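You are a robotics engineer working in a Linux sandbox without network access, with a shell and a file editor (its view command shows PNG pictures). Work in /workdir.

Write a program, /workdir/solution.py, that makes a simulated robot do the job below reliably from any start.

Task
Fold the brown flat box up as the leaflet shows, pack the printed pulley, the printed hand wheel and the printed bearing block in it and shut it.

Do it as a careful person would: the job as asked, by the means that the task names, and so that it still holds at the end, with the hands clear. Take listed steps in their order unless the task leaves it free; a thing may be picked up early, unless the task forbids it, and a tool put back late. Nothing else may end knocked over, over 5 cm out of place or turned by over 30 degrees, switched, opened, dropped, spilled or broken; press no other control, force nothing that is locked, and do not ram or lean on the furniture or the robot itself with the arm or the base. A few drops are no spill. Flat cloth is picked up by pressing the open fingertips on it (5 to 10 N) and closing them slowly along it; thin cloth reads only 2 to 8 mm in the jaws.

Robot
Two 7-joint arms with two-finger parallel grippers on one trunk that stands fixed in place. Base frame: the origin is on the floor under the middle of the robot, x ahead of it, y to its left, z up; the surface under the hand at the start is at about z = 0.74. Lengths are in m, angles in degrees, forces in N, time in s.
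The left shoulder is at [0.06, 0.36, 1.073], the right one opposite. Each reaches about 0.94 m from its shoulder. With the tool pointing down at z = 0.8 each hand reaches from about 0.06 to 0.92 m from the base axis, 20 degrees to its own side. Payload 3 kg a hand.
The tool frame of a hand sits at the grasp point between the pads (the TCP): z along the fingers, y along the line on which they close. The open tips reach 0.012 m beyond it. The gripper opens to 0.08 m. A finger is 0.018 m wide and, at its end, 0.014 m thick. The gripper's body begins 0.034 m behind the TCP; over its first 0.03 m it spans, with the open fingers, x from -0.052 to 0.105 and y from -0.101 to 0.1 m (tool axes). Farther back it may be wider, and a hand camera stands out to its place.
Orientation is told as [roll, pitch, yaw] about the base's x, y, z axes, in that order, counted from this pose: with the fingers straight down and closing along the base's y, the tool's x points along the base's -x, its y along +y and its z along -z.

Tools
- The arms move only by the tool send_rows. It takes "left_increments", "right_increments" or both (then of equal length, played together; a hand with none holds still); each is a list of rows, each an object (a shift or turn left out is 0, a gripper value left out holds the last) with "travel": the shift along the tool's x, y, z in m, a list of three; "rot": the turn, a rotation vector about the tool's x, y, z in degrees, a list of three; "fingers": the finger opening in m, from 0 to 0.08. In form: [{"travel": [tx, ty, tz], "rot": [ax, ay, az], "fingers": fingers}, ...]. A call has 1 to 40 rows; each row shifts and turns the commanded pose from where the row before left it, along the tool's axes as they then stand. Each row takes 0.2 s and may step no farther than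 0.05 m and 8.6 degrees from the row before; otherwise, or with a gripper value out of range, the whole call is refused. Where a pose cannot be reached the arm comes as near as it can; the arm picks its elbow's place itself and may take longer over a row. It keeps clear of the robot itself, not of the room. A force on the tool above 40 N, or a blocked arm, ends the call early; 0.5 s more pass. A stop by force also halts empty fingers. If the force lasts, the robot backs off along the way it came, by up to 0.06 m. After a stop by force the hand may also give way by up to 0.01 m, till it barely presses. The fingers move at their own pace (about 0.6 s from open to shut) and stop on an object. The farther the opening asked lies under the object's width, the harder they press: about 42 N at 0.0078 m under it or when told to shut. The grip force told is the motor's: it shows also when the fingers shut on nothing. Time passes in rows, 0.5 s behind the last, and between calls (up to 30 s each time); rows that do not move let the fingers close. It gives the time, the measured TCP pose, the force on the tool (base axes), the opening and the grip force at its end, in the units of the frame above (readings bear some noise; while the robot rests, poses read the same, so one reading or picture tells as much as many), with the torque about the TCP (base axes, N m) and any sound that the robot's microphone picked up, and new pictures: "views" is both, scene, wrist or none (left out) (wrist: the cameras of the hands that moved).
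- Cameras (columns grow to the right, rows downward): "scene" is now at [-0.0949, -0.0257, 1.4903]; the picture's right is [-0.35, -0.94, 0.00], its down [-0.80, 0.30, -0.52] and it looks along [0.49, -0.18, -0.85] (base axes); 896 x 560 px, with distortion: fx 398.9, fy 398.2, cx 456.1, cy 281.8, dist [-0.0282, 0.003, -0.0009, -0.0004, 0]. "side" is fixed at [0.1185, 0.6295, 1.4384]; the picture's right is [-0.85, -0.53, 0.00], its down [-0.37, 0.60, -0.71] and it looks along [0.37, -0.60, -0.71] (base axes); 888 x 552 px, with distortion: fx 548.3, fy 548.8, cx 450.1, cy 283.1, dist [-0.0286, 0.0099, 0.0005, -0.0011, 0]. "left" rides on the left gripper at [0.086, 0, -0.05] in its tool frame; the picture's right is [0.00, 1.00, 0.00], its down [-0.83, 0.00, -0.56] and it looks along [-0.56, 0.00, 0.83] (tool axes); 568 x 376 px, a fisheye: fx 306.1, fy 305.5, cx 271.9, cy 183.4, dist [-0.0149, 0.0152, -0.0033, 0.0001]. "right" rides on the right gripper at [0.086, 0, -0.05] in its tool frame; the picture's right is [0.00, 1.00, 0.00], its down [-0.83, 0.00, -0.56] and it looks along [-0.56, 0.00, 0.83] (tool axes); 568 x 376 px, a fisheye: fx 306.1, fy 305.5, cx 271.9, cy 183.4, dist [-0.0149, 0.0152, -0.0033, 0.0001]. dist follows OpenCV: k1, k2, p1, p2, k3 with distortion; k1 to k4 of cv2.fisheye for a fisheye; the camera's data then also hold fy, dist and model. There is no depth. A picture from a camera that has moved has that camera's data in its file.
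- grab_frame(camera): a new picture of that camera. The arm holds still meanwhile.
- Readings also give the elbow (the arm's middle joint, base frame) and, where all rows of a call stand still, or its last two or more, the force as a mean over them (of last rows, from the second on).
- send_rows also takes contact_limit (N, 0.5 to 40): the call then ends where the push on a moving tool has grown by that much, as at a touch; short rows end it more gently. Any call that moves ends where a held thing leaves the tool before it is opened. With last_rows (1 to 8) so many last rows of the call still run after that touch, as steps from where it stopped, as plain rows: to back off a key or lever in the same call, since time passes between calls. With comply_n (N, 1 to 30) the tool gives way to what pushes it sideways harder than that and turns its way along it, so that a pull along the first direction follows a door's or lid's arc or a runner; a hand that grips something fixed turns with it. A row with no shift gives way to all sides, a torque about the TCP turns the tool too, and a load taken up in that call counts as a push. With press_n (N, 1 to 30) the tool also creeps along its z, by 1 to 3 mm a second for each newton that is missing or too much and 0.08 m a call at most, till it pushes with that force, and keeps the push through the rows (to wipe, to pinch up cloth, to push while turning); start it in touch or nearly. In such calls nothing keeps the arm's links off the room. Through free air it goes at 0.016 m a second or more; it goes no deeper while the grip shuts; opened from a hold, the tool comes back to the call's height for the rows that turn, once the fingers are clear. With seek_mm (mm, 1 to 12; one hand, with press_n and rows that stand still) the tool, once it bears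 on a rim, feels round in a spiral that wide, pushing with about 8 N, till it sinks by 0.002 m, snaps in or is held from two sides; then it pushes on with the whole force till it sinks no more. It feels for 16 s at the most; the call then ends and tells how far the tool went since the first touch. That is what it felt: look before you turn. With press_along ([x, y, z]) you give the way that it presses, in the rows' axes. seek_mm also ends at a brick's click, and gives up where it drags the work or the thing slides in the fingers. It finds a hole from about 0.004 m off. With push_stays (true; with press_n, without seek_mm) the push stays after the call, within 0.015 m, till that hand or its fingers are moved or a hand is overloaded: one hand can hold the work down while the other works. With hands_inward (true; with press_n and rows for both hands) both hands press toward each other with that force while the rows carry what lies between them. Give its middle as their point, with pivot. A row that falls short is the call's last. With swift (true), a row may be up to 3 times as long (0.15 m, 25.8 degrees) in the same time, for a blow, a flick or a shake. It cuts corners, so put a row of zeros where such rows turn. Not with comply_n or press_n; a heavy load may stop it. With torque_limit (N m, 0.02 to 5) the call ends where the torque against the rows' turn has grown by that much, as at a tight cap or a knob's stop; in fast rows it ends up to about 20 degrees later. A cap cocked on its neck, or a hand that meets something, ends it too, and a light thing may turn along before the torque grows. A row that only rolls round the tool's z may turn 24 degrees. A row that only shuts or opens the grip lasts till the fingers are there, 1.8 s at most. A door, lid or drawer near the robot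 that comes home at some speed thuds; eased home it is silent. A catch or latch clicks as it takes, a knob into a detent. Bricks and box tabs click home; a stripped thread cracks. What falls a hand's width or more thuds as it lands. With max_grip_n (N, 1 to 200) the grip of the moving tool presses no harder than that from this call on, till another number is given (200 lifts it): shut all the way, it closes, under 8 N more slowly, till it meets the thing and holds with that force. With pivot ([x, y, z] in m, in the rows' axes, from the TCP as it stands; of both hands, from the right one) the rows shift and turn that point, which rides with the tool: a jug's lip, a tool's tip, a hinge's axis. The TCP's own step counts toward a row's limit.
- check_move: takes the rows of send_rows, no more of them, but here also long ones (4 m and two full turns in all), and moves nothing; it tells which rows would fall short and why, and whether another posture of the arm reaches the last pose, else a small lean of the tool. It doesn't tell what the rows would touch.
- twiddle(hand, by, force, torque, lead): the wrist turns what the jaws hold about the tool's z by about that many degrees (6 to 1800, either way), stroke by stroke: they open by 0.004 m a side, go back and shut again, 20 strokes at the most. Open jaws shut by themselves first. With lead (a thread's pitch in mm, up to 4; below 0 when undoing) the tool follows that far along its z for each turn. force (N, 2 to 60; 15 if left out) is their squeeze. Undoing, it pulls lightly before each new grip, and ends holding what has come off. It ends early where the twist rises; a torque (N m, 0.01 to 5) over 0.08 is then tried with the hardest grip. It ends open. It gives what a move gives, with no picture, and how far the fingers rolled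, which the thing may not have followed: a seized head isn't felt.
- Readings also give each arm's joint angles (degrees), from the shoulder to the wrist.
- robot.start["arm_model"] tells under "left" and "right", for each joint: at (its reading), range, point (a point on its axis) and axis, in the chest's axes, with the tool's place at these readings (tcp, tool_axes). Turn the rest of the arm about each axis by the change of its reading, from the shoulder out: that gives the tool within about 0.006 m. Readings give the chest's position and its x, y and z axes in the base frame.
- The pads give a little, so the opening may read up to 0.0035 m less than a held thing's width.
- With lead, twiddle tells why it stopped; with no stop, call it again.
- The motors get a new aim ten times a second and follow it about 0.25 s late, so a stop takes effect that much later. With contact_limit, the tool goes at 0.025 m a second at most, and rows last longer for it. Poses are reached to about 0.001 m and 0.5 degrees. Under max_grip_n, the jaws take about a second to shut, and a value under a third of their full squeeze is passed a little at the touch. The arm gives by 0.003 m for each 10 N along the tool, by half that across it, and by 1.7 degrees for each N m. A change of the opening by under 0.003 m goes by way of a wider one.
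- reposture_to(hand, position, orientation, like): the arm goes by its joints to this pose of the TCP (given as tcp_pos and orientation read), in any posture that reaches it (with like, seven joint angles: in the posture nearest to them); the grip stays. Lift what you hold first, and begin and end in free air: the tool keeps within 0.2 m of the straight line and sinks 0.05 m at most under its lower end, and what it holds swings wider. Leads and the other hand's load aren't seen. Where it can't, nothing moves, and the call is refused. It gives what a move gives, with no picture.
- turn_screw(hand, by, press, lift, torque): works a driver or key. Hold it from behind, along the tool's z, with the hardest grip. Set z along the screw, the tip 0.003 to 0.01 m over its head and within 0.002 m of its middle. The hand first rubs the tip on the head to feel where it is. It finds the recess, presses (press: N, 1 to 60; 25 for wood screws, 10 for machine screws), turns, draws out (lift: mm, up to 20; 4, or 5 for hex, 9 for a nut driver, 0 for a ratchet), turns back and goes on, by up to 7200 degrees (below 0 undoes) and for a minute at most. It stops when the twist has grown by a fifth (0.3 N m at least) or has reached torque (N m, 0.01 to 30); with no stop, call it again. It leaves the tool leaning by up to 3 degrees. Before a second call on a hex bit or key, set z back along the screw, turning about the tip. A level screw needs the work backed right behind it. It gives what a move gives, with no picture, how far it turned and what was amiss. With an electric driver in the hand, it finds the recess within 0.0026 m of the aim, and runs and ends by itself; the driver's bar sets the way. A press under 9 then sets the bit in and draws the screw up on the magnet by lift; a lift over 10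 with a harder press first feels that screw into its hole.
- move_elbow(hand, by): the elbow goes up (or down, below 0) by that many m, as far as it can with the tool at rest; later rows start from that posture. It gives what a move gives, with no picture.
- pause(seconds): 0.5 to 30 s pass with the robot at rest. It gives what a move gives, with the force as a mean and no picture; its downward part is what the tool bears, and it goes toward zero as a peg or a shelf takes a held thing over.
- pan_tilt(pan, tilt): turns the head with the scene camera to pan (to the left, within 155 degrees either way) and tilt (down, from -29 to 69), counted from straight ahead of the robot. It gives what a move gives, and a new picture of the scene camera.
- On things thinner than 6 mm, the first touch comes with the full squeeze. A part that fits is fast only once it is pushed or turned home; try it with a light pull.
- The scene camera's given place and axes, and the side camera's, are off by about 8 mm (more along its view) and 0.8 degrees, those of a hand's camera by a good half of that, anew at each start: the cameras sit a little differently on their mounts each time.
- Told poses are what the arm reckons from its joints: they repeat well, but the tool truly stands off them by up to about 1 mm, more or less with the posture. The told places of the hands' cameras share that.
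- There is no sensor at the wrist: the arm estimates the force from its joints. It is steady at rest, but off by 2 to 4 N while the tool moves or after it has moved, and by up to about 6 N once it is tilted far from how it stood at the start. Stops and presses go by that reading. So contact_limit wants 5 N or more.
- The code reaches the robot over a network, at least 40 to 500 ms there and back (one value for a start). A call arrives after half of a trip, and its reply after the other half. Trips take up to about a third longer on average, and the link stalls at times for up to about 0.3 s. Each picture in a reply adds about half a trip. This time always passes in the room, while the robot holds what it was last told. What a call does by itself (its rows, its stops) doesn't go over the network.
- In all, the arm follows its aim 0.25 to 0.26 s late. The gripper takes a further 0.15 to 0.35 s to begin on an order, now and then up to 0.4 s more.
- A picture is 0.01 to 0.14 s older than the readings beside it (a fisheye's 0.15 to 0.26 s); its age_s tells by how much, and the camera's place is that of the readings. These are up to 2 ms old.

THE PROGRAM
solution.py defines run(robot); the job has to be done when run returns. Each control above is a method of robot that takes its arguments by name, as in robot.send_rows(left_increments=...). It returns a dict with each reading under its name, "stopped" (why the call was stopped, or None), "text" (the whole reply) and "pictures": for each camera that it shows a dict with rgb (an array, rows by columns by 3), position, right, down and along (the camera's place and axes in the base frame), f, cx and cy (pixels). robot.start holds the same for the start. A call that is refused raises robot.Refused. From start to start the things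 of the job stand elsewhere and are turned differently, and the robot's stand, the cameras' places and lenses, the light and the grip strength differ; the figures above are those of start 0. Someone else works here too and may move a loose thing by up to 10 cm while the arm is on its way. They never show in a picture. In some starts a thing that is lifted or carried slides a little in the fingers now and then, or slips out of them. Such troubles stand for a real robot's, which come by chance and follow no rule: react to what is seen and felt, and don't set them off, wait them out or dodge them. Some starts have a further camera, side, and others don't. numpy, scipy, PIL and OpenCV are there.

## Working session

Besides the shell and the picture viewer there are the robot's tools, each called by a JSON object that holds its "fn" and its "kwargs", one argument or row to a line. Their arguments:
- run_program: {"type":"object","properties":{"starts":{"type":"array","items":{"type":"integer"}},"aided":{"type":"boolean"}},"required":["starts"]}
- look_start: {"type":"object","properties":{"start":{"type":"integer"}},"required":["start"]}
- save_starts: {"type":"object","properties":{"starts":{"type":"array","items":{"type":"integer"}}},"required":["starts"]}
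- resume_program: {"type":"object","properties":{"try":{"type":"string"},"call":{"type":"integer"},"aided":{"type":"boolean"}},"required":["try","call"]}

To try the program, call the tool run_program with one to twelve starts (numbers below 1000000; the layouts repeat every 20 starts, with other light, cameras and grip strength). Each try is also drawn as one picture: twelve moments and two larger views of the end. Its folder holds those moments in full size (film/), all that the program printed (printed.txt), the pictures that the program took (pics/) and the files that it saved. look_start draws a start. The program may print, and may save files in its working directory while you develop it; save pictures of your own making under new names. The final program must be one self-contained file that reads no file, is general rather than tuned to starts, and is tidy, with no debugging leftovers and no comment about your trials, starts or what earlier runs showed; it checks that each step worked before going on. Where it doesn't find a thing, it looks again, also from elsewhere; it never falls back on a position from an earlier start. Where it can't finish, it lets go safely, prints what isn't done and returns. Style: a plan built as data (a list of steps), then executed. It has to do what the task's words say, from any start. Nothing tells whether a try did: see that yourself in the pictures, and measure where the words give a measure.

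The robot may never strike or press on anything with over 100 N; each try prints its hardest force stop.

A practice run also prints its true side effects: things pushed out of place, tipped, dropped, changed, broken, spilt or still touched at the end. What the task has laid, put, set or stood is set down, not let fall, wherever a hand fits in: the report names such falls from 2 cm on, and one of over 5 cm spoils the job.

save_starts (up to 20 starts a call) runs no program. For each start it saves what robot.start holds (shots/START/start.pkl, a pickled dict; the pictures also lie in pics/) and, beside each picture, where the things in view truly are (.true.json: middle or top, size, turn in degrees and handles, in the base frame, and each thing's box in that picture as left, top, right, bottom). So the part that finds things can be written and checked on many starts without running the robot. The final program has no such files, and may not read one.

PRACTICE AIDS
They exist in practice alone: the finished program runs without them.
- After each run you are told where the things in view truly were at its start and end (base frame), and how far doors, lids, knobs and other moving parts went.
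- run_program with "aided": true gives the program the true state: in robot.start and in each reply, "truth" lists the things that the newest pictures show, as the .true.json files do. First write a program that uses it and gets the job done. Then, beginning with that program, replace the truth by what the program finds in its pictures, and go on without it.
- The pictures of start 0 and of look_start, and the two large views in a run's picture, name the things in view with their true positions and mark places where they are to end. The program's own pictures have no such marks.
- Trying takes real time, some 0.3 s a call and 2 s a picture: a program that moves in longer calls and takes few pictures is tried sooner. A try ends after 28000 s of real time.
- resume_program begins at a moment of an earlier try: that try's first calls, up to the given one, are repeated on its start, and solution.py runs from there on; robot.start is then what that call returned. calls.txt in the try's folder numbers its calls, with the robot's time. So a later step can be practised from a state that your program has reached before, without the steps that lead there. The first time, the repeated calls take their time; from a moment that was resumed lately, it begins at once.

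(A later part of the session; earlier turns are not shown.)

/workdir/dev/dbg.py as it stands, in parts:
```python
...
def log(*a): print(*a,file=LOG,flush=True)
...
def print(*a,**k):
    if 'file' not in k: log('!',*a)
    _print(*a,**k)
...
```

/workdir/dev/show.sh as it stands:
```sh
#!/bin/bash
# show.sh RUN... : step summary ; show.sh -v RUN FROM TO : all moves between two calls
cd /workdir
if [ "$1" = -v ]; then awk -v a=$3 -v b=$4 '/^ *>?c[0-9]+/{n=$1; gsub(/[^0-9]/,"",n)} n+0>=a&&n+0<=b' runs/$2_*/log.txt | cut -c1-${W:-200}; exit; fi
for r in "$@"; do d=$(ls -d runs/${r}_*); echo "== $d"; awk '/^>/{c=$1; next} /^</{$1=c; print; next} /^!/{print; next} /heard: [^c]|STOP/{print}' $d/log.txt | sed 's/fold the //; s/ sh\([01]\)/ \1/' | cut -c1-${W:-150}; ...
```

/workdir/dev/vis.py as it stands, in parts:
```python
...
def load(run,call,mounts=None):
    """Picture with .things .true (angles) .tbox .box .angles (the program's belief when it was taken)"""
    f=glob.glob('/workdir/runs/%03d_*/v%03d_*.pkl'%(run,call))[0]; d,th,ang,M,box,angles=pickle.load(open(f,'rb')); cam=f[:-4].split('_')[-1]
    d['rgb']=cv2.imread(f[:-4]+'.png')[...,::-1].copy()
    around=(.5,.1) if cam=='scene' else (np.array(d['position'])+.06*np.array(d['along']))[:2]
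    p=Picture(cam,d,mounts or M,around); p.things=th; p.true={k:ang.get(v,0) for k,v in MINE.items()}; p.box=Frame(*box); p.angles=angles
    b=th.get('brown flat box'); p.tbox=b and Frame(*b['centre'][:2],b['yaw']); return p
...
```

{"fn": "run_program", "kwargs": {
  "starts": [22,20,25,31],
  "aided": true
}}

```text
start 22: the program ran to its end; ended at 623 s after 326 calls; force stops 1, the hardest at 40 N; side effects: none; picture: runs/049_start22/film.png
truly, at the start (base frame, m): brown flat box middle [0.466, 0.125, 0.741], turned 25.0 degrees; printed pulley middle [0.415, -0.152, 0.75], turned 15.0 degrees; brown flat box inside top [0.465, 0.127, 0.743], turned 25.0 degrees; printed hand wheel middle [0.559, -0.13, 0.75], turned 149.0 degrees; printed bearing block middle [0.698, -0.115, 0.75], turned -3.0 degrees; brown flat box right back ear middle [0.519, 0.278, 0.741], turned to 0.0 degrees (shut 90.0, open 0.0); brown flat box right side middle [0.568, 0.172, 0.741], turned to -0.0 degrees (shut 90.0, open 0.0); brown flat box back wall middle [0.417, 0.232, 0.741], turned to -0.0 degrees (shut 90.0, open 0.0); cloth tray middle [0.6, -0.36, 0.76], turned -90.0 degrees; brown flat box right lid wing middle [0.462, 0.379, 0.741], turned to 0.0 degrees (shut 90.0, open 0.0); brown flat box right front ear middle [0.616, 0.065, 0.741], turned to -0.0 degrees (shut 90.0, open 0.0); brown flat box lid middle [0.37, 0.334, 0.741], turned to -0.0 degrees (shut 90.0, open 0.0); brown flat box front wall middle [0.514, 0.018, 0.741], turned to -0.0 degrees (shut 90.0, open 0.0); brown flat box left back ear middle [0.315, 0.185, 0.741], turned to 0.0 degrees (shut 90.0, open 0.0); brown flat box left side middle [0.364, 0.078, 0.741],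 turned to 0.0 degrees (shut 90.0, open 0.0); brown flat box wall top middle [0.526, -0.008, 0.741], turned to -0.0 degrees (shut 90.0, open 0.0)
truly, at the end (base frame, m): brown flat box middle [0.436, 0.125, 0.742], turned 5.0 degrees; printed pulley middle [0.415, -0.152, 0.75], turned 15.0 degrees; brown flat box inside top [0.436, 0.127, 0.743], turned 5.0 degrees; printed hand wheel middle [0.559, -0.13, 0.75], turned 149.0 degrees; printed bearing block middle [0.698, -0.115, 0.75], turned -3.0 degrees; cloth tray middle [0.6, -0.36, 0.76], turned -90.0 degrees; brown flat box right lid wing middle [0.516, 0.366, 0.742], turned to 0.2 degrees (shut 90.0, open 0.0); brown flat box lid flap middle [0.405, 0.461, 0.742], turned to 0.2 degrees (shut 90.0, open 0.0); brown flat box lid middle [0.415, 0.354, 0.741], turned to 0.0 degrees (shut 90.0, open 0.0); brown flat box right back ear middle [0.489, 0.22, 0.77], turned to 87.7 degrees (shut 90.0, open 0.0); brown flat box left lid wing middle [0.313, 0.348, 0.742], turned to 0.1 degrees (shut 90.0, open 0.0); brown flat box back wall middle [0.425, 0.242, 0.742], turned to -0.0 degrees (shut 90.0, open 0.0); brown flat box wall top middle [0.448, -0.003, 0.779], turned to 57.0 degrees (shut 90.0, open 0.0); brown flat box inner wall middle [0.446, 0.016, 0.8], turned to 37.2 degrees (shut 90.0, open 0.0); brown flat box front wall middle [0.446, 0.015, 0.759], turned to 42.2 degrees (shut 90.0, open 0.0); brown flat box right front ear middle [0.505, 0.038, 0.77], turned to 80.5 degrees (shut 90.0, open 0.0)
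truly, parts that move: brown flat box right back ear turns from 90 (shut) to 0 (open) degrees: 0 at the start, -10.4 to 151.4 on the way, 87.7 at the end; brown flat box right side turns from 90 (shut) to 0 (open) degrees: -0 at the start, -0 to 139.6 on the way, 83.3 at the end; brown flat box back wall turns from 90 (shut) to 0 (open) degrees: -0 at the start, -0.1 to 0.5 on the way, -0 at the end; brown flat box right lid wing turns from 90 (shut) to 0 (open) degrees: 0 at the start, 0 to 0.2 on the way, 0.2 at the end; brown flat box right front ear turns from 90 (shut) to 0 (open) degrees: -0 at the start, -10.4 to 139.1 on the way, 80.5 at the end; brown flat box lid turns from 90 (shut) to 0 (open) degrees: -0 at the start, -0.3 to 0.1 on the way, 0 at the end; brown flat box front wall turns from 90 (shut) to 0 (open) degrees: -0 at the start, -1.8 to 94.3 on the way, 42.2 at the end; brown flat box left back ear turns from 90 (shut) to 0 (open) degrees: 0 at the start, -12.5 to 150.5 on the way, 87.1 at the end
raise the front wall: a panel could not be lifted
roll the front wall over and lock it: the jaws did not close on the card as they should
roll the front wall over and lock it: a move was cut short: stopped in row 2 (right hand): the force on the tool passed its limit at 40 N (the readings are from after the stop); the commanded pose is now the measured one
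Not done: roll the front wall over and lock it; pack the pulley; pack the hand wheel; pack the bearing block

start 20: the program ran to its end; ended at 516 s after 255 calls; force stops 0; side effects: none; picture: runs/049_start20/film.png
truly, at the start (base frame, m): brown flat box middle [0.352, 0.003, 0.741], turned 2.0 degrees; printed pulley middle [0.533, -0.24, 0.75], turned 66.0 degrees; brown flat box inside top [0.352, 0.004, 0.743], turned 2.0 degrees; printed hand wheel middle [0.552, -0.126, 0.75], turned -145.0 degrees; printed bearing block middle [0.328, -0.26, 0.75], turned 156.0 degrees; cloth tray middle [0.5, -0.51, 0.76], turned -90.0 degrees; box leaflet middle [0.743, 0.057, 0.873], turned -101.0 degrees; brown flat box inner wall middle [0.358, -0.172, 0.741], turned to 0.0 degrees (shut 90.0, open 0.0); brown flat box right side middle [0.464, 0.007, 0.741], turned to 0.0 degrees (shut 90.0, open 0.0); brown flat box wall top middle [0.357, -0.143, 0.741], turned to -0.0 degrees (shut 90.0, open 0.0); brown flat box right front ear middle [0.468, -0.111, 0.741], turned to -0.0 degrees (shut 90.0, open 0.0); brown flat box right back ear middle [0.46, 0.123, 0.741], turned to 0.0 degrees (shut 90.0, open 0.0); brown flat box front wall middle [0.356, -0.114, 0.741], turned to -0.0 degrees (shut 90.0, open 0.0); tray panel middle [0.655, -0.74, 0.765], turned -90.0 degrees
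truly, at the end (base frame, m): brown flat box middle [0.381, 0.23, 0.742], turned 6.0 degrees; printed pulley middle [0.533, -0.24, 0.75], turned 66.0 degrees; brown flat box inside top [0.38, 0.232, 0.743], turned 6.0 degrees; printed hand wheel middle [0.552, -0.126, 0.75], turned -145.0 degrees; printed bearing block middle [0.328, -0.26, 0.75], turned 156.0 degrees; brown flat box right lid wing middle [0.459, 0.472, 0.742], turned to 0.2 degrees (shut 90.0, open 0.0); brown flat box right back ear middle [0.435, 0.325, 0.772], turned to 87.5 degrees (shut 90.0, open 0.0); brown flat box lid middle [0.358, 0.458, 0.742], turned to -0.0 degrees (shut 90.0, open 0.0); cloth tray middle [0.5, -0.51, 0.76], turned -90.0 degrees; brown flat box lid flap middle [0.347, 0.565, 0.742], turned to 0.4 degrees (shut 90.0, open 0.0); brown flat box back wall middle [0.369, 0.347, 0.742], turned to 0.0 degrees (shut 90.0, open 0.0); brown flat box right side middle [0.472, 0.239, 0.767], turned to 78.6 degrees (shut 90.0, open 0.0); brown flat box left back ear middle [0.309, 0.313, 0.772], turned to 87.2 degrees (shut 90.0, open 0.0); brown flat box left lid wing middle [0.256, 0.451, 0.742], turned to 0.1 degrees (shut 90.0, open 0.0); brown flat box right front ear middle [0.453, 0.144, 0.772], turned to 80.3 degrees (shut 90.0, open 0.0); box leaflet middle [0.743, 0.057, 0.873], turned -101.0 degrees
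truly, parts that move: brown flat box inner wall turns from 90 (shut) to 0 (open) degrees: 0 at the start, -0.7 to 11.3 on the way, 1.3 at the end; brown flat box right side turns from 90 (shut) to 0 (open) degrees: 0 at the start, 0 to 140 on the way, 78.6 at the end; brown flat box wall top turns from 90 (shut) to 0 (open) degrees: -0 at the start, -1.1 to 49.4 on the way, 25.9 at the end; brown flat box right front ear turns from 90 (shut) to 0 (open) degrees: -0 at the start, -11.2 to 137.9 on the way, 80.3 at the end; brown flat box right back ear turns from 90 (shut) to 0 (open) degrees: 0 at the start, -11.2 to 150.5 on the way, 87.5 at the end; brown flat box front wall turns from 90 (shut) to 0 (open) degrees: -0 at the start, -0 to 80.1 on the way, 39.6 at the end; brown flat box lid flap turns from 90 (shut) to 0 (open) degrees: 0 at the start, 0 to 0.4 on the way, 0.4 at the end; brown flat box right lid wing turns from 90 (shut) to 0 (open) degrees: 0 at the start, 0 to 0.2 on the way, 0.2 at the end
roll the front wall over and lock it: a move was cut short: out of reach
roll the front wall over and lock it: a move was cut short: out of reach
Not done: roll the front wall over and lock it; pack the pulley; pack the hand wheel; pack the bearing block

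start 25: the program ran to its end; ended at 521 s after 288 calls; force stops 0; side effects: none; picture: runs/049_start25/film.png
truly, at the start (base frame, m): brown flat box middle [0.555, 0.124, 0.741], turned 6.0 degrees; printed pulley middle [0.663, -0.203, 0.75], turned -30.0 degrees; brown flat box inside top [0.555, 0.126, 0.743], turned 6.0 degrees; printed hand wheel middle [0.558, -0.196, 0.75], turned 151.0 degrees; printed bearing block middle [0.431, -0.112, 0.75], turned -19.0 degrees; cloth tray middle [0.65, -0.46, 0.76], turned -90.0 degrees; brown flat box back wall middle [0.544, 0.241, 0.741], turned to -0.0 degrees (shut 90.0, open 0.0); brown flat box inner wall middle [0.572, -0.05, 0.741], turned to 0.0 degrees (shut 90.0, open 0.0); brown flat box right back ear middle [0.655, 0.251, 0.741], turned to 0.0 degrees (shut 90.0, open 0.0); brown flat box left back ear middle [0.432, 0.229, 0.741], turned to 0.0 degrees (shut 90.0, open 0.0); brown flat box right side middle [0.667, 0.135, 0.741], turned to 0.0 degrees (shut 90.0, open 0.0); brown flat box left side middle [0.443, 0.113, 0.741], turned to 0.0 degrees (shut 90.0, open 0.0); brown flat box wall top middle [0.569, -0.021, 0.741], turned to -0.0 degrees (shut 90.0, open 0.0); brown flat box lid middle [0.533, 0.352, 0.741], turned to 0.0 degrees (shut 90.0, open 0.0); brown flat box front wall middle [0.567, 0.007, 0.741], turned to -0.0 degrees (shut 90.0, open 0.0); brown flat box right lid wing middle [0.634, 0.366, 0.741], turned to 0.0 degrees (shut 90.0, open 0.0)
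truly, at the end (base frame, m): brown flat box middle [0.482, 0.135, 0.742], turned 6.0 degrees; printed pulley middle [0.667, -0.209, 0.75], turned -31.0 degrees; brown flat box inside top [0.482, 0.136, 0.743], turned 6.0 degrees; printed hand wheel middle [0.558, -0.196, 0.75], turned 151.0 degrees; printed bearing block middle [0.431, -0.112, 0.75], turned -19.0 degrees; brown flat box lid flap middle [0.445, 0.469, 0.742], turned to 0.3 degrees (shut 90.0, open 0.0); brown flat box right lid wing middle [0.558, 0.377, 0.742], turned to 0.2 degrees (shut 90.0, open 0.0); brown flat box lid middle [0.457, 0.363, 0.741], turned to 0.0 degrees (shut 90.0, open 0.0); cloth tray middle [0.65, -0.46, 0.76], turned -90.0 degrees; brown flat box left lid wing middle [0.355, 0.355, 0.742], turned to 0.0 degrees (shut 90.0, open 0.0); brown flat box right back ear middle [0.53, 0.231, 0.767], turned to 86.6 degrees (shut 90.0, open 0.0); brown flat box back wall middle [0.469, 0.251, 0.742], turned to -0.0 degrees (shut 90.0, open 0.0); brown flat box left back ear middle [0.414, 0.218, 0.767], turned to 86.7 degrees (shut 90.0, open 0.0); brown flat box wall top middle [0.492, 0.047, 0.793], turned to 86.1 degrees (shut 90.0, open 0.0); brown flat box front wall middle [0.492, 0.043, 0.767], turned to 89.4 degrees (shut 90.0, open 0.0); brown flat box right front ear middle [0.549, 0.053, 0.767], turned to 89.6 degrees (shut 90.0, open 0.0)
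truly, parts that move: brown flat box back wall turns from 90 (shut) to 0 (open) degrees: -0 at the start, -2.1 to 0.3 on the way, -0 at the end; brown flat box inner wall turns from 90 (shut) to 0 (open) degrees: 0 at the start, -0.5 to 109.3 on the way, 93 at the end; brown flat box right back ear turns from 90 (shut) to 0 (open) degrees: 0 at the start, -4.2 to 149.7 on the way, 86.6 at the end; brown flat box left back ear turns from 90 (shut) to 0 (open) degrees: 0 at the start, -14.6 to 149.9 on the way, 86.7 at the end; brown flat box right side turns from 90 (shut) to 0 (open) degrees: 0 at the start, 0 to 136.6 on the way, 89.1 at the end; brown flat box left side turns from 90 (shut) to 0 (open) degrees: 0 at the start, 0 to 141.7 on the way, 89.1 at the end; brown flat box wall top turns from 90 (shut) to 0 (open) degrees: -0 at the start, -0.8 to 86.1 on the way, 86.1 at the end; brown flat box lid turns from 90 (shut) to 0 (open) degrees: 0 at the start, -0.3 to 1.6 on the way, 0 at the end
pack the pulley: the pulley is not in the jaws
pack the pulley: the pulley is not in the jaws
Not done: pack the pulley; pack the hand wheel; pack the bearing block

start 31: the program ran to its end; ended at 521 s after 281 calls; force stops 1, the hardest at 47 N; side effects: none; picture: runs/049_start31/film.png
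truly, at the start (base frame, m): brown flat box middle [0.504, 0.071, 0.741], turned 24.0 degrees; printed pulley middle [0.504, -0.215, 0.75], turned 12.0 degrees; brown flat box inside top [0.504, 0.073, 0.743], turned 24.0 degrees; printed hand wheel middle [0.642, -0.23, 0.75], turned -98.0 degrees; printed bearing block middle [0.632, -0.155, 0.75], turned 180.0 degrees; brown flat box right back ear middle [0.561, 0.223, 0.741], turned to 0.0 degrees (shut 90.0, open 0.0); brown flat box right side middle [0.607, 0.116, 0.741], turned to -0.0 degrees (shut 90.0, open 0.0); brown flat box inner wall middle [0.574, -0.089, 0.741], turned to 0.0 degrees (shut 90.0, open 0.0); brown flat box left front ear middle [0.449, -0.081, 0.741], turned to -0.0 degrees (shut 90.0, open 0.0); brown flat box back wall middle [0.458, 0.179, 0.741], turned to -0.0 degrees (shut 90.0, open 0.0); brown flat box wall top middle [0.563, -0.063, 0.741], turned to -0.0 degrees (shut 90.0, open 0.0); brown flat box right lid wing middle [0.505, 0.325, 0.741], turned to 0.0 degrees (shut 90.0, open 0.0); brown flat box right front ear middle [0.654, 0.008, 0.741], turned to -0.0 degrees (shut 90.0, open 0.0); cloth tray middle [0.6, -0.46, 0.76], turned -90.0 degrees; brown flat box front wall middle [0.551, -0.036, 0.741], turned to -0.0 degrees (shut 90.0, open 0.0); brown flat box lid middle [0.413, 0.281, 0.741], turned to -0.0 degrees (shut 90.0, open 0.0)
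truly, at the end (base frame, m): brown flat box middle [0.445, 0.121, 0.741], turned 6.0 degrees; printed pulley middle [0.504, -0.215, 0.75], turned 12.0 degrees; brown flat box inside top [0.445, 0.123, 0.743], turned 6.0 degrees; printed hand wheel middle [0.642, -0.23, 0.75], turned -98.0 degrees; printed bearing block middle [0.632, -0.155, 0.75], turned 180.0 degrees; brown flat box right lid wing middle [0.524, 0.363, 0.742], turned to 0.2 degrees (shut 90.0, open 0.0); brown flat box lid flap middle [0.412, 0.457, 0.742], turned to 0.3 degrees (shut 90.0, open 0.0); cloth tray middle [0.6, -0.46, 0.76], turned -90.0 degrees; brown flat box lid middle [0.423, 0.35, 0.741], turned to -0.0 degrees (shut 90.0, open 0.0); brown flat box right back ear middle [0.497, 0.217, 0.77], turned to 87.4 degrees (shut 90.0, open 0.0); brown flat box left lid wing middle [0.321, 0.343, 0.742], turned to 0.1 degrees (shut 90.0, open 0.0); brown flat box wall top middle [0.458, -0.008, 0.779], turned to 32.5 degrees (shut 90.0, open 0.0); brown flat box back wall middle [0.434, 0.238, 0.741], turned to 0.0 degrees (shut 90.0, open 0.0); brown flat box inner wall middle [0.456, 0.011, 0.797], turned to 68.7 degrees (shut 90.0, open 0.0); brown flat box front wall middle [0.456, 0.011, 0.759], turned to 42.4 degrees (shut 90.0, open 0.0); brown flat box right front ear middle [0.515, 0.034, 0.771], turned to 78.7 degrees (shut 90.0, open 0.0)
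truly, parts that move: brown flat box right back ear turns from 90 (shut) to 0 (open) degrees: 0 at the start, -8 to 150.8 on the way, 87.4 at the end; brown flat box right side turns from 90 (shut) to 0 (open) degrees: -0 at the start, -0 to 138.5 on the way, 82.6 at the end; brown flat box inner wall turns from 90 (shut) to 0 (open) degrees: 0 at the start, -0.6 to 121.1 on the way, 68.7 at the end; brown flat box left front ear turns from 90 (shut) to 0 (open) degrees: -0 at the start, -9.4 to 138 on the way, 78.8 at the end; brown flat box back wall turns from 90 (shut) to 0 (open) degrees: -0 at the start, -0.7 to 0.3 on the way, 0 at the end; brown flat box wall top turns from 90 (shut) to 0 (open) degrees: -0 at the start, -0.9 to 60.5 on the way, 32.5 at the end; brown flat box right lid wing turns from 90 (shut) to 0 (open) degrees: 0 at the start, 0 to 0.2 on the way, 0.2 at the end; brown flat box right front ear turns from 90 (shut) to 0 (open) degrees: -0 at the start, -8 to 138.4 on the way, 78.7 at the end
roll the front wall over and lock it: a move was cut short: stopped in row 2 (right hand): the force on the tool passed its limit at 47 N (the readings are from after the stop); the commanded pose is now the measured one
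Not done: roll the front wall over and lock it; pack the pulley; pack the hand wheel; pack the bearing block
```

```bash
cd /workdir; dev/show.sh 049 050 051 052
```

```text
== runs/049_start20
runs/049_start22
runs/049_start25
runs/049_start31
>c0 ok find the flat box 0.84 (0.503 0.071 24) err[1 -0] 0.2
>c14 ok near side up 0.88 (0.505 0.072 27) err[2 -0] 0.1 Ls=83/82
>c55 ok make room for the walls 0.96 (0.458 0.120 0) err[2 0] -0.5
>c70 ok far side up 0.87 (0.451 0.121 5) err[2 1] -0.2 Rs=83/82
>c109 ok near front ear in 0.86 (0.448 0.121 5) err[2 -0] -0.3 Lfe=81/80
>c130 ok far front ear in 0.83 (0.446 0.121 5) err[2 -0] -0.3 Rfe=82/80
>c149 ok near back ear in 0.80 (0.445 0.121 5) err[1 0] -0.4 Lbe=92/89
>c170 ok far back ear in 0.79 (0.444 0.120 6) err[1 -0] -0.5 Rbe=89/88
>c192 ok raise the front wall 0.81 (0.443 0.121 6) err[2 -1] -0.8
>c220 FAIL roll the front wall over and lock it 0.88 (0.443 0.121 6) err[2 0] 0.1 top=55/32 in=47/69
  c270 t501 roll_front R[0.9 -92.0 59.9] e[0.0 0.0 0.0] F[-2 -0 3] w26.0 STOP stopped in row 2 (right hand): the force on the tool passed its limit at
! roll the front wall over and lock it: a move was cut short: stopped in row 2 (right hand): the force on the tool passed its limit at 47 N (the readi
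>c259 FAIL roll the front wall over and lock it 0.86 (0.443 0.121 6) err[2 -0] 0.1 fw=36/42 top=65/32 in=39/69
! Not done: roll the front wall over and lock it; pack the pulley; pack the hand wheel; pack the bearing block
== 
== 
== awk: warning: command line argument `runs/049_start20' is a directory: skipped
awk: warning: command line argument `runs/049_start22' is a directory: skipped
awk: warning: command line argument `runs/049_start25' is a directory: skipped
grep: runs/049_start20: Is a directory
grep: runs/049_start22: Is a directory
grep: runs/049_start25: Is a directory
ls: cannot access 'runs/050_*': No such file or directory
awk: fatal: cannot open file `/log.txt' for reading: No such file or directory
grep: /printed.txt: No such file or directory
ls: cannot access 'runs/051_*': No such file or directory
awk: fatal: cannot open file `/log.txt' for reading: No such file or directory
grep: /printed.txt: No such file or directory
ls: cannot access 'runs/052_*': No such file or directory
awk: fatal: cannot open file `/log.txt' for reading: No such file or directory
grep: /printed.txt: No such file or directory
```

```bash
cd /workdir && cat > dev/show.sh <<'E'
#!/bin/bash
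# show.sh RUN[_startN]... : step summary (F=1: only failures) ; show.sh -v RUN[_startN] FROM TO : all moves between two calls
cd /workdir
if [ "$1" = -v ]; then awk -v a=$3 -v b=$4 '/^ *>?c[0-9]+/{n=$1; gsub(/[^0-9]/,"",n)} n+0>=a&&n+0<=b' runs/$2*/log.txt | sed 's/^  //; s/ t[0-9]* / /; s/stopped in row.*its limit at//; s/(the readings are[^|]*//' | cut -c1-${W:-200}; exit; fi
for r in "$@"; do for d in runs/${r}*; do echo "== $d"; awk '/^>/{c=$1; next} /^</{$1=c; print; next} /^!/{print; next} /heard: [^c]/{print}' $d/log.txt | sed 's/fold the //; s/ sh\([01]\)/ \1/; s/a move was cut short: stopped in//; s/the force on the tool passed its limit//' | { [ -n "$F" ] && grep -v " ok " || cat; } | cut -c1-${W:-150}; grep -A12 Traceback $d/printed.txt | tail -6; done; done
E
dev/show.sh 049_start22 049_start20 049_start25; for s in 22 20 25 31; do echo == $s; grep -E "roll_front|grip_card.*w(9|1[0-9])|latch" runs/049_start$s/log.txt | sed 's/^  //; s/ t[0-9]* roll_front / /; s/stopped in row.*its limit at//' | cut -c1-150 | head -22; done
```

```text
== runs/049_start22
>c0 ok find the flat box 0.71 (0.466 0.127 25) err[-0 -2] 0.1
>c15 ok near side up 0.82 (0.468 0.128 28) err[-0 -1] -0.7 Ls=84/84
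>c54 ok make room for the walls 0.96 (0.451 0.121 0) err[0 -2] -0.2
>c67 ok far side up 0.86 (0.445 0.121 4) err[0 -1] -0.2 Rs=84/83
>c107 ok near front ear in 0.86 (0.444 0.121 4) err[1 -2] -0.5 Lfe=79/81
>c128 ok far front ear in 0.81 (0.443 0.121 5) err[1 -2] -0.7 Rfe=82/81
>c147 ok near back ear in 0.79 (0.441 0.121 4) err[0 -1] -0.3 Lbe=91/88
>c168 ok far back ear in 0.77 (0.440 0.120 4) err[-0 -1] -0.2 Rbe=90/88
! raise the front wall: a panel could not be lifted
>c190 FAIL raise the front wall 0.78 (0.438 0.122 5) err[0 -2] 0.1
>c230 ok raise the front wall 0.78 (0.437 0.123 5) err[0 -2] -0.2
! roll the front wall over and lock it: the jaws did not close on the card as they should
>c270 FAIL roll the front wall over and lock it 0.84 (0.437 0.119 6) err[-0 -2] -0.6
! roll the front wall over and lock it:  row 2 (right hand):  at 40 N (the readings are from after the stop); the commanded pose is now the measured o
>c301 FAIL roll the front wall over and lock it 0.76 (0.436 0.127 6) err[0 -2] -0.6 Lbe=92/87 top=92/57 in=90/37
! Not done: roll the front wall over and lock it; pack the pulley; pack the hand wheel; pack the bearing block
== runs/049_start20
>c0 ok find the flat box 0.76 (0.352 0.002 2) err[0 1] -0.2
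>c14 ok near side up 0.89 (0.352 0.002 5) err[1 1] -0.0 Ls=84/84
>c56 ok make room for the walls 0.84 (0.399 0.151 0) err[0 0] -0.4
>c71 ok far side up 0.79 (0.393 0.153 5) err[0 0] -0.1 Rs=84/83
>c110 ok near front ear in 0.84 (0.391 0.153 5) err[0 0] 0.0 Lfe=80/80
>c130 ok far front ear in 0.81 (0.391 0.152 5) err[1 1] -0.3 Rfe=83/80
>c149 ok near back ear in 0.73 (0.393 0.151 6) err[0 1] 0.2 Lbe=89/88
>c170 ok far back ear in 0.74 (0.392 0.151 6) err[-0 1] 0.1 Rbe=89/88
>c192 ok raise the front wall 0.84 (0.390 0.152 6) err[1 0] -0.1
! roll the front wall over and lock it: a move was cut short: out of reach
>c220 FAIL roll the front wall over and lock it 0.74 (0.384 0.207 6) err[1 0] 0.0
! roll the front wall over and lock it: a move was cut short: out of reach
>c238 FAIL roll the front wall over and lock it 0.75 (0.380 0.229 6) err[1 1] 0.1
! Not done: roll the front wall over and lock it; pack the pulley; pack the hand wheel; pack the bearing block
== runs/049_start25
>c0 ok find the flat box 0.92 (0.556 0.123 6) err[-0 1] 0.3
>c15 ok near side up 0.95 (0.555 0.123 8) err[-0 1] 0.2 Ls=84/84
>c56 ok make room for the walls 0.88 (0.489 0.141 0) err[-0 1] -0.1
>c70 ok far side up 0.83 (0.483 0.141 5) err[0 1] 0.4 Rs=82/81
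>c111 ok near front ear in 0.78 (0.482 0.141 5) err[0 1] 0.1 Lfe=81/80
>c132 ok far front ear in 0.76 (0.483 0.140 5) err[0 1] -0.3 Rfe=81/80
>c151 ok near back ear in 0.76 (0.485 0.140 6) err[0 1] 0.1 Lbe=80/88
>c172 ok far back ear in 0.76 (0.485 0.138 6) err[-1 1] 0.1 Lbe=80/88 Rbe=88/87
>c194 ok raise the front wall 0.75 (0.483 0.139 6) err[0 0] -0.2 Lbe=80/88
>c225 ok roll the front wall over and lock it 0.81 (0.483 0.134 6) err[-0 1] -0.4 Lbe=80/87
! pack the pulley: the pulley is not in the jaws
>c264 FAIL pack the pulley 0.89 (0.483 0.133 6) err[-0 2] -0.4 Lbe=80/87 part [139 -362] true [138 -361 10]
! pack the pulley: the pulley is not in the jaws
>c275 FAIL pack the pulley 0.90 (0.483 0.133 6) err[-0 2] -0.4 Lfe=85/90 Rfe=84/90 Lbe=80/87 part [144 -364] true [145 -361 10]
! Not done: pack the pulley; pack the hand wheel; pack the bearing block
== 22
c271 L[-35.3 47.7 29.5] e[-0.3 -0.3 -0.5] F[0 2 0] R[0.8 -234.6 48.3] e[0.8 0.4 -1.0] F[-1 -0 -2] w24.0  | box=[0 -2 0] y-0 t0
c276 R[-0.0 -100.4 76.5] e[-0.0 -1.1 -0.4] F[2 -4 0] w23.1  | Lfe=108 Ls=79 Rfe=108 Rs=79 fw=93 in=10 top=12
c277 R[0.4 -88.6 69.6] e[0.4 -0.7 0.7] F[-1 -4 3] w23.3  | Lfe=115 Rfe=114 fw=94 in=12 top=29
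c278 R[0.4 -83.2 62.6] e[0.4 -0.4 0.7] F[-1 -2 5] w24.0  | Lfe=114 Rfe=113 top=43
c279 R[0.5 -89.4 60.6] e[0.5 1.4 2.7] F[-2 2 8] w24.9  | Lfe=95 Rfe=95 fw=86 top=54
c280 R[0.3 -87.1 54.5] e[0.3 1.8 4.5] F[-3 2 11] w25.5  | Lfe=98 Ls=84 Rfe=99 Rs=83 top=70
c281 R[0.5 -87.2 47.2] e[0.5 0.6 4.3] F[1 1 10] w25.3  | Lfe=96 Ls=90 Rfe=96 Rs=90 fw=85 in=12 top=90
c282 R[0.3 -86.5 50.1] e[0.3 0.4 0.2] F[1 -1 3] w25.3  | Lfe=91 Ls=88 Rfe=92 Rs=88 fw=86 in=7 top=85
c283 R[0.5 -85.0 47.1] e[0.5 0.4 3.2] F[-0 -2 8] w25.5  | Lfe=92 Ls=89 Rfe=93 Rs=89 fw=88 in=9 top=90
c286 R[0.4 -78.4 40.7] e[0.4 0.4 1.3] F[-1 -2 3] w36.3  | Lfe=91 fw=90 in=8
c287 R[0.4 -77.2 35.9] e[0.4 0.4 1.6] F[0 -1 6] w36.5  | Ls=90 Rfe=91 in=19 top=98
c288 R[0.2 -76.1 27.4] e[0.2 0.5 1.4] F[-2 1 4] w37.4  | Lfe=90 Rfe=90 in=34
c289 R[-0.5 -79.7 21.0] e[0.0 0.0 0.0] F[-0 -1 1] w25.3 STOP stopped in row 3 (right hand): the held thing left the tool; the commanded pose is now th
c290 R[0.8 -80.3 19.1] e[0.8 0.2 2.1] F[-2 -3 5] w25.5  | box=[1 0 0] y-0 t0
c291 R[1.4 -81.7 15.8] e[1.4 1.9 3.8] F[2 1 6] w24.0  | box=[0 -1 0] y-0 t0 fw=90 in=61
c302 L[-36.2 48.0 30.4] e[-1.2 0.0 0.4] F[1 1 -0] R[-0.9 -236.7 47.7] e[-0.9 -1.7 -1.6] F[1 1 -1] w24.0  | box=[-0 -2 0] y-1 t0
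c307 R[0.1 -99.3 77.5] e[0.1 0.0 0.7] F[-1 -0 1] w24.0  | 
c308 R[-0.4 -88.2 69.5] e[-0.4 -0.3 0.6] F[1 -0 3] w24.0  | top=59
c309 R[-0.0 -83.4 65.1] e[-0.0 -0.5 3.2] F[-3 -3 8] w23.8  | Rfe=84 fw=54 in=40 top=68
c310 R[0.0 -90.8 61.6] e[0.0 0.0 3.7] F[-3 -2 9] w23.5  | Lfe=81 Rfe=81 Rs=84 fw=46 in=41 top=71
c311 R[-0.1 -91.4 57.3] e[-0.1 -2.5 7.4] F[-7 -6 18] w23.5  | Lfe=86 Ls=89 Rfe=86 Rs=89 fw=42 in=36 top=83
c312 R[-0.0 -91.2 55.1] e[-0.0 -3.4 12.1] F[-8 -12 29] w23.3  | Lfe=87 Ls=91 Rfe=87 Rs=91 fw=41 in=26 top=94
== 20
c221 L[-37.4 50.0 30.0] e[-2.4 2.0 -0.0] F[-0 -0 3] R[0.3 -235.2 28.1] e[0.3 -0.2 0.2] F[-0 -0 0] w24.0  | box=[1 0 1] y-0 t0 fw=29
c227 R[0.4 -99.7 76.9] e[0.4 -0.5 0.0] F[-1 -3 0] w23.9  | Lfe=87 Ls=80 Rfe=87 Rs=79 fw=80 in=6 top=42
c228 R[0.2 -98.9 76.7] e[0.2 -11.0 7.8] F[-0 -2 0] w24.0  right hand out of reach, approached as far as the arm can: row 2 (row 2: the arm would meet 
c239 L[-34.8 49.0 29.2] e[0.2 1.0 -0.8] F[0 -1 2] R[-0.6 -235.6 40.9] e[-0.6 -0.6 -0.3] F[-2 -1 1] w24.0  | box=[1 0 0] y0 t0
c244 R[0.2 -130.6 80.6] e[0.2 -31.3 3.7] F[-1 -3 1] w23.9 rot[-0 -0 4]  right hand out of reach, approached as far as the arm can: row 22 (row 22: the
== 25
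c226 L[-35.2 48.9 28.6] e[-0.2 0.9 -1.4] F[1 0 0] R[-0.0 -234.5 30.3] e[-0.0 0.5 1.4] F[-0 1 -1] w23.9  | box=[0 0 0] y-0 t0 fw=32
c231 R[-0.2 -99.4 77.3] e[-0.2 -0.1 0.4] F[0 -1 -1] w23.9  | Lfe=88 Ls=80 Rfe=88 Rs=78 box=[0 0 0] y-0 t0 fw=82 in=7 top=36
c232 R[-0.0 -87.6 70.8] e[-0.0 0.3 1.9] F[0 1 2] w24.2  | Lfe=91 Rfe=93 box=[1 0 0] y-0 t0 fw=87 in=10 top=42
c233 R[-0.2 -82.7 64.7] e[-0.2 0.1 2.8] F[0 1 5] w24.4  | Lfe=92 Rfe=95 Rs=79 in=16 top=47
c234 R[-0.0 -89.3 61.4] e[-0.0 1.6 3.4] F[-0 4 5] w24.6  | Lfe=88 Ls=81 Rfe=90 fw=83 top=52
c235 R[0.1 -87.4 56.5] e[0.1 1.5 6.5] F[-5 3 13] w25.3  | Ls=82 Rfe=92 Rs=81 in=30 top=53
c236 R[0.2 -86.2 49.7] e[0.2 1.7 6.7] F[-3 3 12] w25.3  | Ls=84 Rfe=91 Rs=84 in=53
c237 R[0.1 -86.5 51.5] e[0.1 0.4 1.6] F[-1 1 1] w24.8  | Rfe=88 Rs=83 in=47 top=54
c238 R[0.3 -85.2 48.5] e[0.3 0.2 4.6] F[-2 1 8] w25.1  | Lfe=89 Rfe=90 Rs=85 fw=85 in=52 top=56
c241 R[0.5 -79.3 41.0] e[0.5 -0.5 1.6] F[-2 0 3] w36.1  | Lfe=92 Ls=86 Rfe=93 fw=89 in=49 top=63
c242 R[0.0 -77.8 35.1] e[0.0 -0.2 0.9] F[0 -1 1] w36.6  | Lfe=89 Rfe=89 Rs=86 box=[1 -1 0] y-0 t0 fw=87 in=62 top=64
c243 R[1.1 -76.8 27.4] e[1.1 -0.2 1.4] F[-2 -2 2] w36.6  | Lfe=92 Ls=87 Rfe=92 Rs=87 box=[1 -2 0] y-0 t0 fw=90 in=66 top=70
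c244 R[0.9 -80.5 17.9] e[0.9 -0.0 0.9] F[1 0 1] w27.1  | Lfe=90 Ls=89 Rfe=90 Rs=89 box=[1 -1 0] y-0 t0 fw=89 in=72 top=83
c245 R[0.6 -84.4 12.4] e[0.6 -0.8 0.4] F[1 1 -0] w25.3  | box=[-0 -4 0] y-0 t0 in=75 top=86
c246 t444 grip_card R[0.3 -90.2 12.5] e[0.3 -0.7 0.5] F[0 1 2] w9.0  | Lbe=87 Rbe=87 box=[-0 -2 1] y-0 t0 fw=90 in=109 top=71
c247 R[0.4 -90.1 12.5] e[0.4 -0.6 0.5] F[-0 -0 2] w9.2  | 
c248 R[0.9 -89.5 9.0] e[0.9 -0.0 7.0] F[-3 -3 14] w9.4  | in=104 top=77
c249 R[-0.3 -90.4 10.9] e[-0.3 -0.9 -1.1] F[0 0 -0] w9.4  | box=[-1 -1 2] y-0 t0
c250 R[-0.1 -90.3 11.9] e[-0.1 -0.8 -0.1] F[0 1 -1] w49.2  | box=[-1 -3 1] y-0 t0 in=103
c251 R[0.4 -89.9 99.8] e[0.4 -0.4 -0.2] F[2 1 -3] w49.2  | 
c252 t454 latch_front R[0.1 -88.2 60.1] e[0.1 -0.2 0.1] F[2 2 -1]  | 
c253 t456 latch_front R[0.1 -86.6 54.7] e[0.1 1.4 9.7] F[-5 -2 20]  heard: click, click | Lfe=91 Rfe=91 box=[-1 -3 0] y-0 t0 in=97 top=83
== 31
c221 L[-34.3 48.0 28.5] e[0.7 0.0 -1.5] F[0 1 2] R[-0.5 -234.1 28.1] e[-0.5 0.9 -0.9] F[-1 1 1] w24.0  | box=[2 0 0] y-1 t0 fw=31
c226 R[0.4 -99.4 77.6] e[0.4 -0.2 0.8] F[1 1 1] w24.0  | Lfe=88 Ls=79 Rfe=88 Rs=79 fw=82 in=6 top=37
c227 R[0.4 -87.5 70.7] e[0.4 0.4 1.8] F[1 1 4] w24.0  | Lfe=90 Rfe=90 fw=86 in=12 top=42
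c228 R[0.4 -82.6 64.2] e[0.4 0.3 2.2] F[2 1 6] w24.8  | Lfe=91 Rfe=91 fw=87 in=23
c229 R[0.6 -89.1 61.1] e[0.6 1.8 3.1] F[0 3 8] w25.2  | Lfe=88 Ls=80 Rfe=88 Rs=80 fw=84 in=24 top=45
c230 R[0.4 -86.6 54.9] e[0.4 2.2 4.9] F[0 3 12] w25.6  | fw=85 in=48 top=40
c231 R[0.5 -85.9 49.8] e[0.5 1.9 6.8] F[-2 5 16] w26.0  | Ls=81 Rs=81 fw=86 in=70 top=33
c232 R[0.6 -86.2 51.5] e[0.6 0.7 1.6] F[2 1 3] w24.8  | fw=86 in=63 top=38
c233 R[0.6 -84.7 47.7] e[0.6 0.7 3.7] F[-1 0 10] w24.8  | Lfe=89 Ls=82 Rfe=89 Rs=82 fw=87 in=70 top=40
c236 R[0.2 -78.7 41.0] e[0.2 0.1 1.6] F[-0 1 4] w36.0  | Lfe=92 Ls=83 Rfe=92 box=[2 0 0] y0 t0 fw=89 in=68
c237 R[0.4 -77.4 36.3] e[0.4 0.2 2.0] F[-1 -0 7] w36.0  | Lfe=89 Rfe=89 Rs=84 fw=88 in=83 top=41
c238 R[1.4 -75.5 30.9] e[1.4 1.1 4.9] F[-0 -1 10] w36.4  | Lfe=91 Ls=84 Rfe=91 fw=90 in=93 top=39
c239 R[1.8 -79.1 24.7] e[1.8 1.4 7.7] F[-4 -1 18] w30.8  | Lfe=90 Ls=85 Rfe=90 Rs=85 box=[2 -1 0] y0 t0 in=104
c240 R[2.1 -83.3 16.9] e[2.1 0.3 4.9] F[0 -2 11] w23.6  | Ls=86 Rs=86 box=[1 -2 0] y0 t0 in=111 top=47
c242 R[1.1 -88.9 13.1] e[1.1 0.6 1.1] F[-1 0 4] w9.2  | box=[1 0 1] y0 t0 in=120
c243 R[1.6 -89.1 9.8] e[1.6 0.4 7.8] F[-3 -4 19] w9.6  | box=[2 -1 1] y0 t0 in=119 top=60
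c244 R[0.6 -89.9 11.4] e[0.6 -0.4 -0.6] F[-0 0 0] w9.2  | box=[1 -1 2] y0 t0 top=60
c245 R[0.9 -89.7 12.7] e[0.9 -0.2 0.7] F[-1 1 1] w50.4  | Lfe=85 Ls=84 Rfe=85 Rs=84 box=[-0 -7 0] y0 t0 fw=65 in=77 top=33
c246 R[0.5 -89.8 100.1] e[0.5 -0.3 0.1] F[0 1 -0] w50.4  | Lfe=82 Ls=83 Rfe=81 Rs=82 box=[1 2 1] y0 t0 fw=52 in=68 top=32
c247 t462 latch_front R[0.5 -87.5 62.2] e[0.5 0.5 2.2] F[-1 -0 5]  | box=[1 2 0] y0 t0 fw=50 in=78 top=35
c248 t464 latch_front R[1.0 -84.7 53.7] e[1.0 3.3 8.7] F[-5 1 19]  | Lfe=88 Ls=90 Rfe=88 Rs=90 fw=51 in=87
c250 t468 latch_front R[0.2 -87.9 69.5] e[0.2 0.1 -0.5] F[0 1 1]  | Lfe=82 Ls=83 Rfe=81 Rs=83 box=[1 0 0] y0 t0 in=71 top=33
```

```bash
cd /workdir && W=250 dev/show.sh -v 049_start22 288 296; dev/show.sh -v 049_start22 196 222 | grep -v feel_floor;  grep -h "out of reach" runs/049_start20/text.txt | cut -c1-400; W=220 dev/show.sh -v 049_start25 264 275
```

```text
c288 roll_front R[0.2 -76.1 27.4] e[0.2 0.5 1.4] F[-2 1 4] w37.4  | Lfe=90 Rfe=90 in=34
c289 roll_front R[-0.5 -79.7 21.0] e[0.0 0.0 0.0] F[-0 -1 1] w25.3 STOP stopped in row 3 (right hand): the held thing left the tool; the commanded pose is now the measured one | box=[-0 0 2] y-0 t1 in=57 top=98
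c290 roll_front R[0.8 -80.3 19.1] e[0.8 0.2 2.1] F[-2 -3 5] w25.5  | box=[1 0 0] y-0 t0
c291 roll_front R[1.4 -81.7 15.8] e[1.4 1.9 3.8] F[2 1 6] w24.0  | box=[0 -1 0] y-0 t0 fw=90 in=61
c292 grip_card R[1.1 -86.9 15.9] e[1.1 2.6 3.9] F[0 3 8] w22.0  | Lbe=87 box=[0 -5 0] y1 t0 fw=89 in=66 top=94
! roll the front wall over and lock it: the jaws did not close on the card as they should
c293 let_go R[1.4 -87.5 16.3] e[0.4 -0.6 0.4] F[-1 0 0] w67.3  | Lfe=86 Ls=84 Rbe=88 Rfe=86 Rs=84 box=[0 -12 0] y1 t0 fw=66 in=41 top=64
c294 let_go L[146.1 365.9 229.9] e[0.2 -0.1 -0.2] F[0 2 0] R[0.8 -86.5 142.7] e[-0.3 0.4 -3.2] F[-1 -1 -0] w67.3  | Lfe=83 Rfe=82 Rs=83 box=[-1 -6 0] y-0 t0 fw=53 in=37 top=57
c295 rest L[146.3 365.6 220.1] e[0.2 0.0 0.1] F[1 2 -1] R[72.2 -429.0 222.4] e[-1.7 2.2 2.4] F[-1 0 -2]  | 
c199 feel_rim R[0.1 -218.0 2.5] e[0.1 -0.9 -0.5] F[-0 0 -0]  | 
c200 feel_rim R[-0.2 -216.7 1.6] e[-0.2 0.4 0.1] F[-1 1 0]  | 
c201 feel_rim R[-0.0 -212.9 2.0] e[-0.0 -0.8 0.5] F[-0 -3 1]  | 
c202 feel_rim R[-0.0 -212.6 2.0] e[-0.0 -2.5 0.5] F[0 -6 1]  | 
c203 lift_panel R[0.9 -196.1 54.5] e[-0.1 -0.2 0.8] F[-0 -1 -0]  | box=[-0 -0 0] y-0 t0
c204 lift_panel R[0.0 -220.0 50.2] e[0.0 0.1 -0.0] F[-2 0 -0]  | 
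c205 feel_rim R[-0.5 -217.2 3.0] e[-0.5 -0.1 -0.0] F[-0 -0 -2]  | 
c206 feel_rim R[0.5 -216.9 2.0] e[0.5 0.2 0.5] F[-1 -0 -1]  | 
c207 feel_rim R[0.2 -212.6 2.2] e[0.2 -0.5 0.7] F[1 -2 -2]  | fw=1
c208 feel_rim R[0.2 -212.4 2.2] e[0.2 -2.3 0.7] F[0 -5 -1]  | 
c209 lift_panel R[0.9 -195.6 53.8] e[-0.1 0.1 0.1] F[-1 -0 -0]  | box=[1 -0 0] y-0 t0 fw=2 top=-1
c210 lift_panel R[0.1 -220.1 50.8] e[0.1 0.0 0.6] F[0 -1 -0]  | 
c211 feel_rim R[-0.0 -216.9 3.7] e[-0.0 0.2 0.7] F[0 1 1]  | 
c212 feel_rim R[0.1 -217.4 1.1] e[0.1 -0.3 -0.4] F[1 0 0]  | 
c213 feel_rim R[0.7 -212.2 1.6] e[0.7 -0.1 0.1] F[0 -1 -0]  | 
c214 feel_rim R[0.5 -211.8 1.6] e[0.5 -1.7 0.1] F[2 -5 1]  | 
c215 lift_panel R[1.1 -196.0 53.4] e[0.1 -0.9 -0.3] F[-0 -2 -1]  | box=[1 -0 0] y1 t0 fw=22 in=8 top=9
c216 lift_panel R[0.1 -220.2 49.9] e[0.1 -0.1 -0.3] F[-2 -1 -1]  | fw=4 in=-0 top=-0
c217 feel_rim R[0.5 -217.6 2.8] e[0.5 -0.5 -0.2] F[-1 -1 -1]  | 
c218 feel_rim R[-0.1 -216.8 1.5] e[-0.1 0.3 -0.0] F[-0 -0 -2]  | 
c219 feel_rim R[-0.2 -212.1 1.0] e[-0.2 0.0 -0.5] F[-0 -0 1]  | 
c220 feel_rim R[-0.4 -211.6 1.1] e[-0.4 -1.5 -0.4] F[1 -5 1]  | 
c221 lift_panel R[0.6 -195.0 53.0] e[-0.5 -0.2 -0.7] F[1 -4 -1]  | fw=24 in=7 top=8
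c222 lift_panel R[-0.7 -219.4 49.9] e[-0.7 0.7 -0.3] F[-0 0 -2]  | fw=5 in=0 top=-0
! raise the front wall: a panel could not be lifted
right hand out of reach, approached as far as the arm can: row 2 (row 2: the arm would meet the other arm; short by 0.003 m and 0.0 degrees)
right hand out of reach, approached as far as the arm can: row 22 (row 22: the arm would meet the other arm; short by 0.006 m and 2.0 degrees)
>c264 pack the pulley
c265 pack R[145.2 -358.6 61.9] e[1.0 -0.5 -0.1] F[1 -1 -1] w75.9  | box=[-0 1 1] y-0 t0
c268 pack R[143.5 -356.8 32.6] e[1.6 -0.9 0.6] F[0 -0 -2] w75.9  | 
c269 pack R[143.6 -357.1 9.6] e[1.7 -1.2 -0.4] F[1 0 -1] w75.9  | 
c270 pack R[143.7 -357.1 10.0] e[1.8 -1.3 0.0] F[0 -0 -1] w46.5  | 
c271 pack R[-39.2 26.8 68.4] e[2.8 0.8 -1.6] F[1 0 -2]  | 
! pack the pulley: the pulley is not in the jaws
c272 let_go L[108.4 356.4 229.8] e[0.3 -0.1 -0.1] F[-0 1 1] R[-39.9 25.7 197.6] e[-0.6 -1.1 -0.8] F[0 1 -3]  | 
c273 rest L[108.6 356.9 220.0] e[0.5 0.5 0.0] F[-0 0 1] R[20.2 -438.9 219.0] e[1.9 -0.3 -1.0] F[1 2 -1]  | 
< FAIL pack the pulley sh0.89 (0.483 0.133 6) err[-0 2] -0.4 Lbe=80/87 part [139 -362] true [138 -361 10]
>c275 pack the pulley
```

```bash
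cd /workdir && cut -c1-170 runs/032_start2/log.txt | head -24; grep -h "grasp_force" runs/049_start2[025]/text.txt runs/049_start31/text.txt | sort | uniq -c | sort -k3 -n | awk '$1>25' | tail -12; grep -A25 -E "^-- (270|271) " runs/049_start25/text.txt | grep -E "^--|right_(grip|grasp)|stopped|heard|left the"; ls runs/049_start25/v26*png; python3 -c "
import pickle
d=pickle.load(open('runs/049_start25/v267_right.pkl','rb')); print(d[1]['printed pulley'])"
```

```text
c190 t333 peek R[-39.0 -281.6 119.4] e[1.0 -1.6 -0.6] F[0 -1 2] w79.8  | Lbe=87 Lfe=90 Ls=89 Rbe=86 Rs=89 box=[0 0 1] y0 t0 fw=89 in=91 top=88
c192 t335 peek R[130.6 -251.3 118.1] e[0.6 -1.3 -1.9] F[-2 -3 0] w79.8  | 
{'name': 'printed pulley', 'centre': [0.415, -0.152, 0.75], 'size': [0.048, 0.048, 0.02], 'yaw': 15.0, 'tilt': 0, 'foot_top_z': [0.74, 0.76]}
c193 t337 over R[-56.0 -281.0 39.2] e[-0.1 -0.8 -0.8] F[1 -2 -1] w79.8  | 
c195 t340 grip R[-55.7 -280.5 8.9] e[0.1 -0.3 -0.1] F[-1 -2 -0] w45.8  | 
c196 t344 carry R[-40.0 25.5 26.1] e[-0.0 -0.5 1.1] F[-2 -1 0] w45.5  | 
c197 t345 set R[-40.1 25.8 13.1] e[-0.1 -0.2 0.6] F[-2 -1 -0] w45.5  | 
c198 t346 open R[-40.1 25.8 13.1] e[-0.1 -0.2 0.6] F[-2 -1 -0] w57.5  | box=[0 0 0] y0 t0
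c199 t348 up R[-39.6 25.3 90.7] e[0.4 -0.7 0.7] F[1 -1 -2] w57.5  | 
{'name': 'printed hand wheel', 'centre': [0.559, -0.13, 0.75], 'size': [0.05, 0.049, 0.02], 'yaw': 149.0, 'tilt': 0, 'foot_top_z': [0.74, 0.76]}
c200 t350 over R[89.4 -264.1 39.9] e[0.6 -0.8 -0.1] F[1 1 -0] w77.5  | 
c202 t353 grip R[88.4 -262.2 9.3] e[-0.5 1.0 0.3] F[-1 1 1] w48.8  | 
c203 t357 carry R[39.8 26.3 25.9] e[-0.2 0.3 0.9] F[0 -0 0] w48.8  | 
c204 t358 set R[39.8 25.8 13.0] e[-0.2 -0.2 0.5] F[2 0 -1] w48.8  | 
c205 t359 open R[39.9 25.9 13.1] e[-0.1 -0.1 0.6] F[2 0 -0] w60.7  | 
c206 t361 up R[39.8 26.2 91.0] e[-0.2 0.2 1.0] F[1 0 0] w60.7  | 
{'name': 'printed bearing block', 'centre': [0.698, -0.115, 0.75], 'size': [0.064, 0.036, 0.02], 'yaw': -3.0, 'tilt': 0, 'foot_top_z': [0.74, 0.76]}
c207 t364 over R[228.0 -253.6 40.6] e[-0.3 -0.4 0.6] F[-1 -1 -0] w77.7  | 
c209 t366 grip R[227.9 -253.3 8.7] e[-0.4 -0.1 -0.3] F[-1 -1 1] w35.2  | 
c210 t370 carry R[-0.6 -27.6 24.6] e[-0.6 0.4 -0.4] F[2 1 1] w35.2  | 
c211 t371 set R[0.1 -27.5 12.5] e[0.1 0.5 0.0] F[-0 1 2] w35.2  | 
c212 t372 open R[0.0 -27.7 12.6] e[0.0 0.3 0.1] F[-0 1 2] w47.1  | 
c213 t374 up R[0.0 -27.3 89.6] e[0.0 0.7 -0.4] F[-0 -1 0] w47.1  | 
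c215 t376 peek R[-70.5 21.8 119.9] e[-0.5 1.8 -0.1] F[1 -2 -0] w80.0  | 
    172 right_grasp_force: 0.0
    139 right_grasp_force: 0.1
     26 left_grasp_force: 19.4
     41 left_grasp_force: 19.5
     27 left_grasp_force: 19.8
     29 left_grasp_force: 25.1
-- 270 send_rows 
right_gripper_width: 0.0465
right_grasp_force: 33.3
-- 271 send_rows 
right_gripper_width: 0.0
right_grasp_force: 22.9
-- 272 send_rows 
runs/049_start25/v262_right.png
runs/049_start25/v267_right.png
{'name': 'printed pulley', 'centre': [0.663, -0.203, 0.75], 'size': [0.048, 0.048, 0.02], 'yaw': -30.0, 'tilt': 0, 'foot_top_z': [0.74, 0.76]}
```

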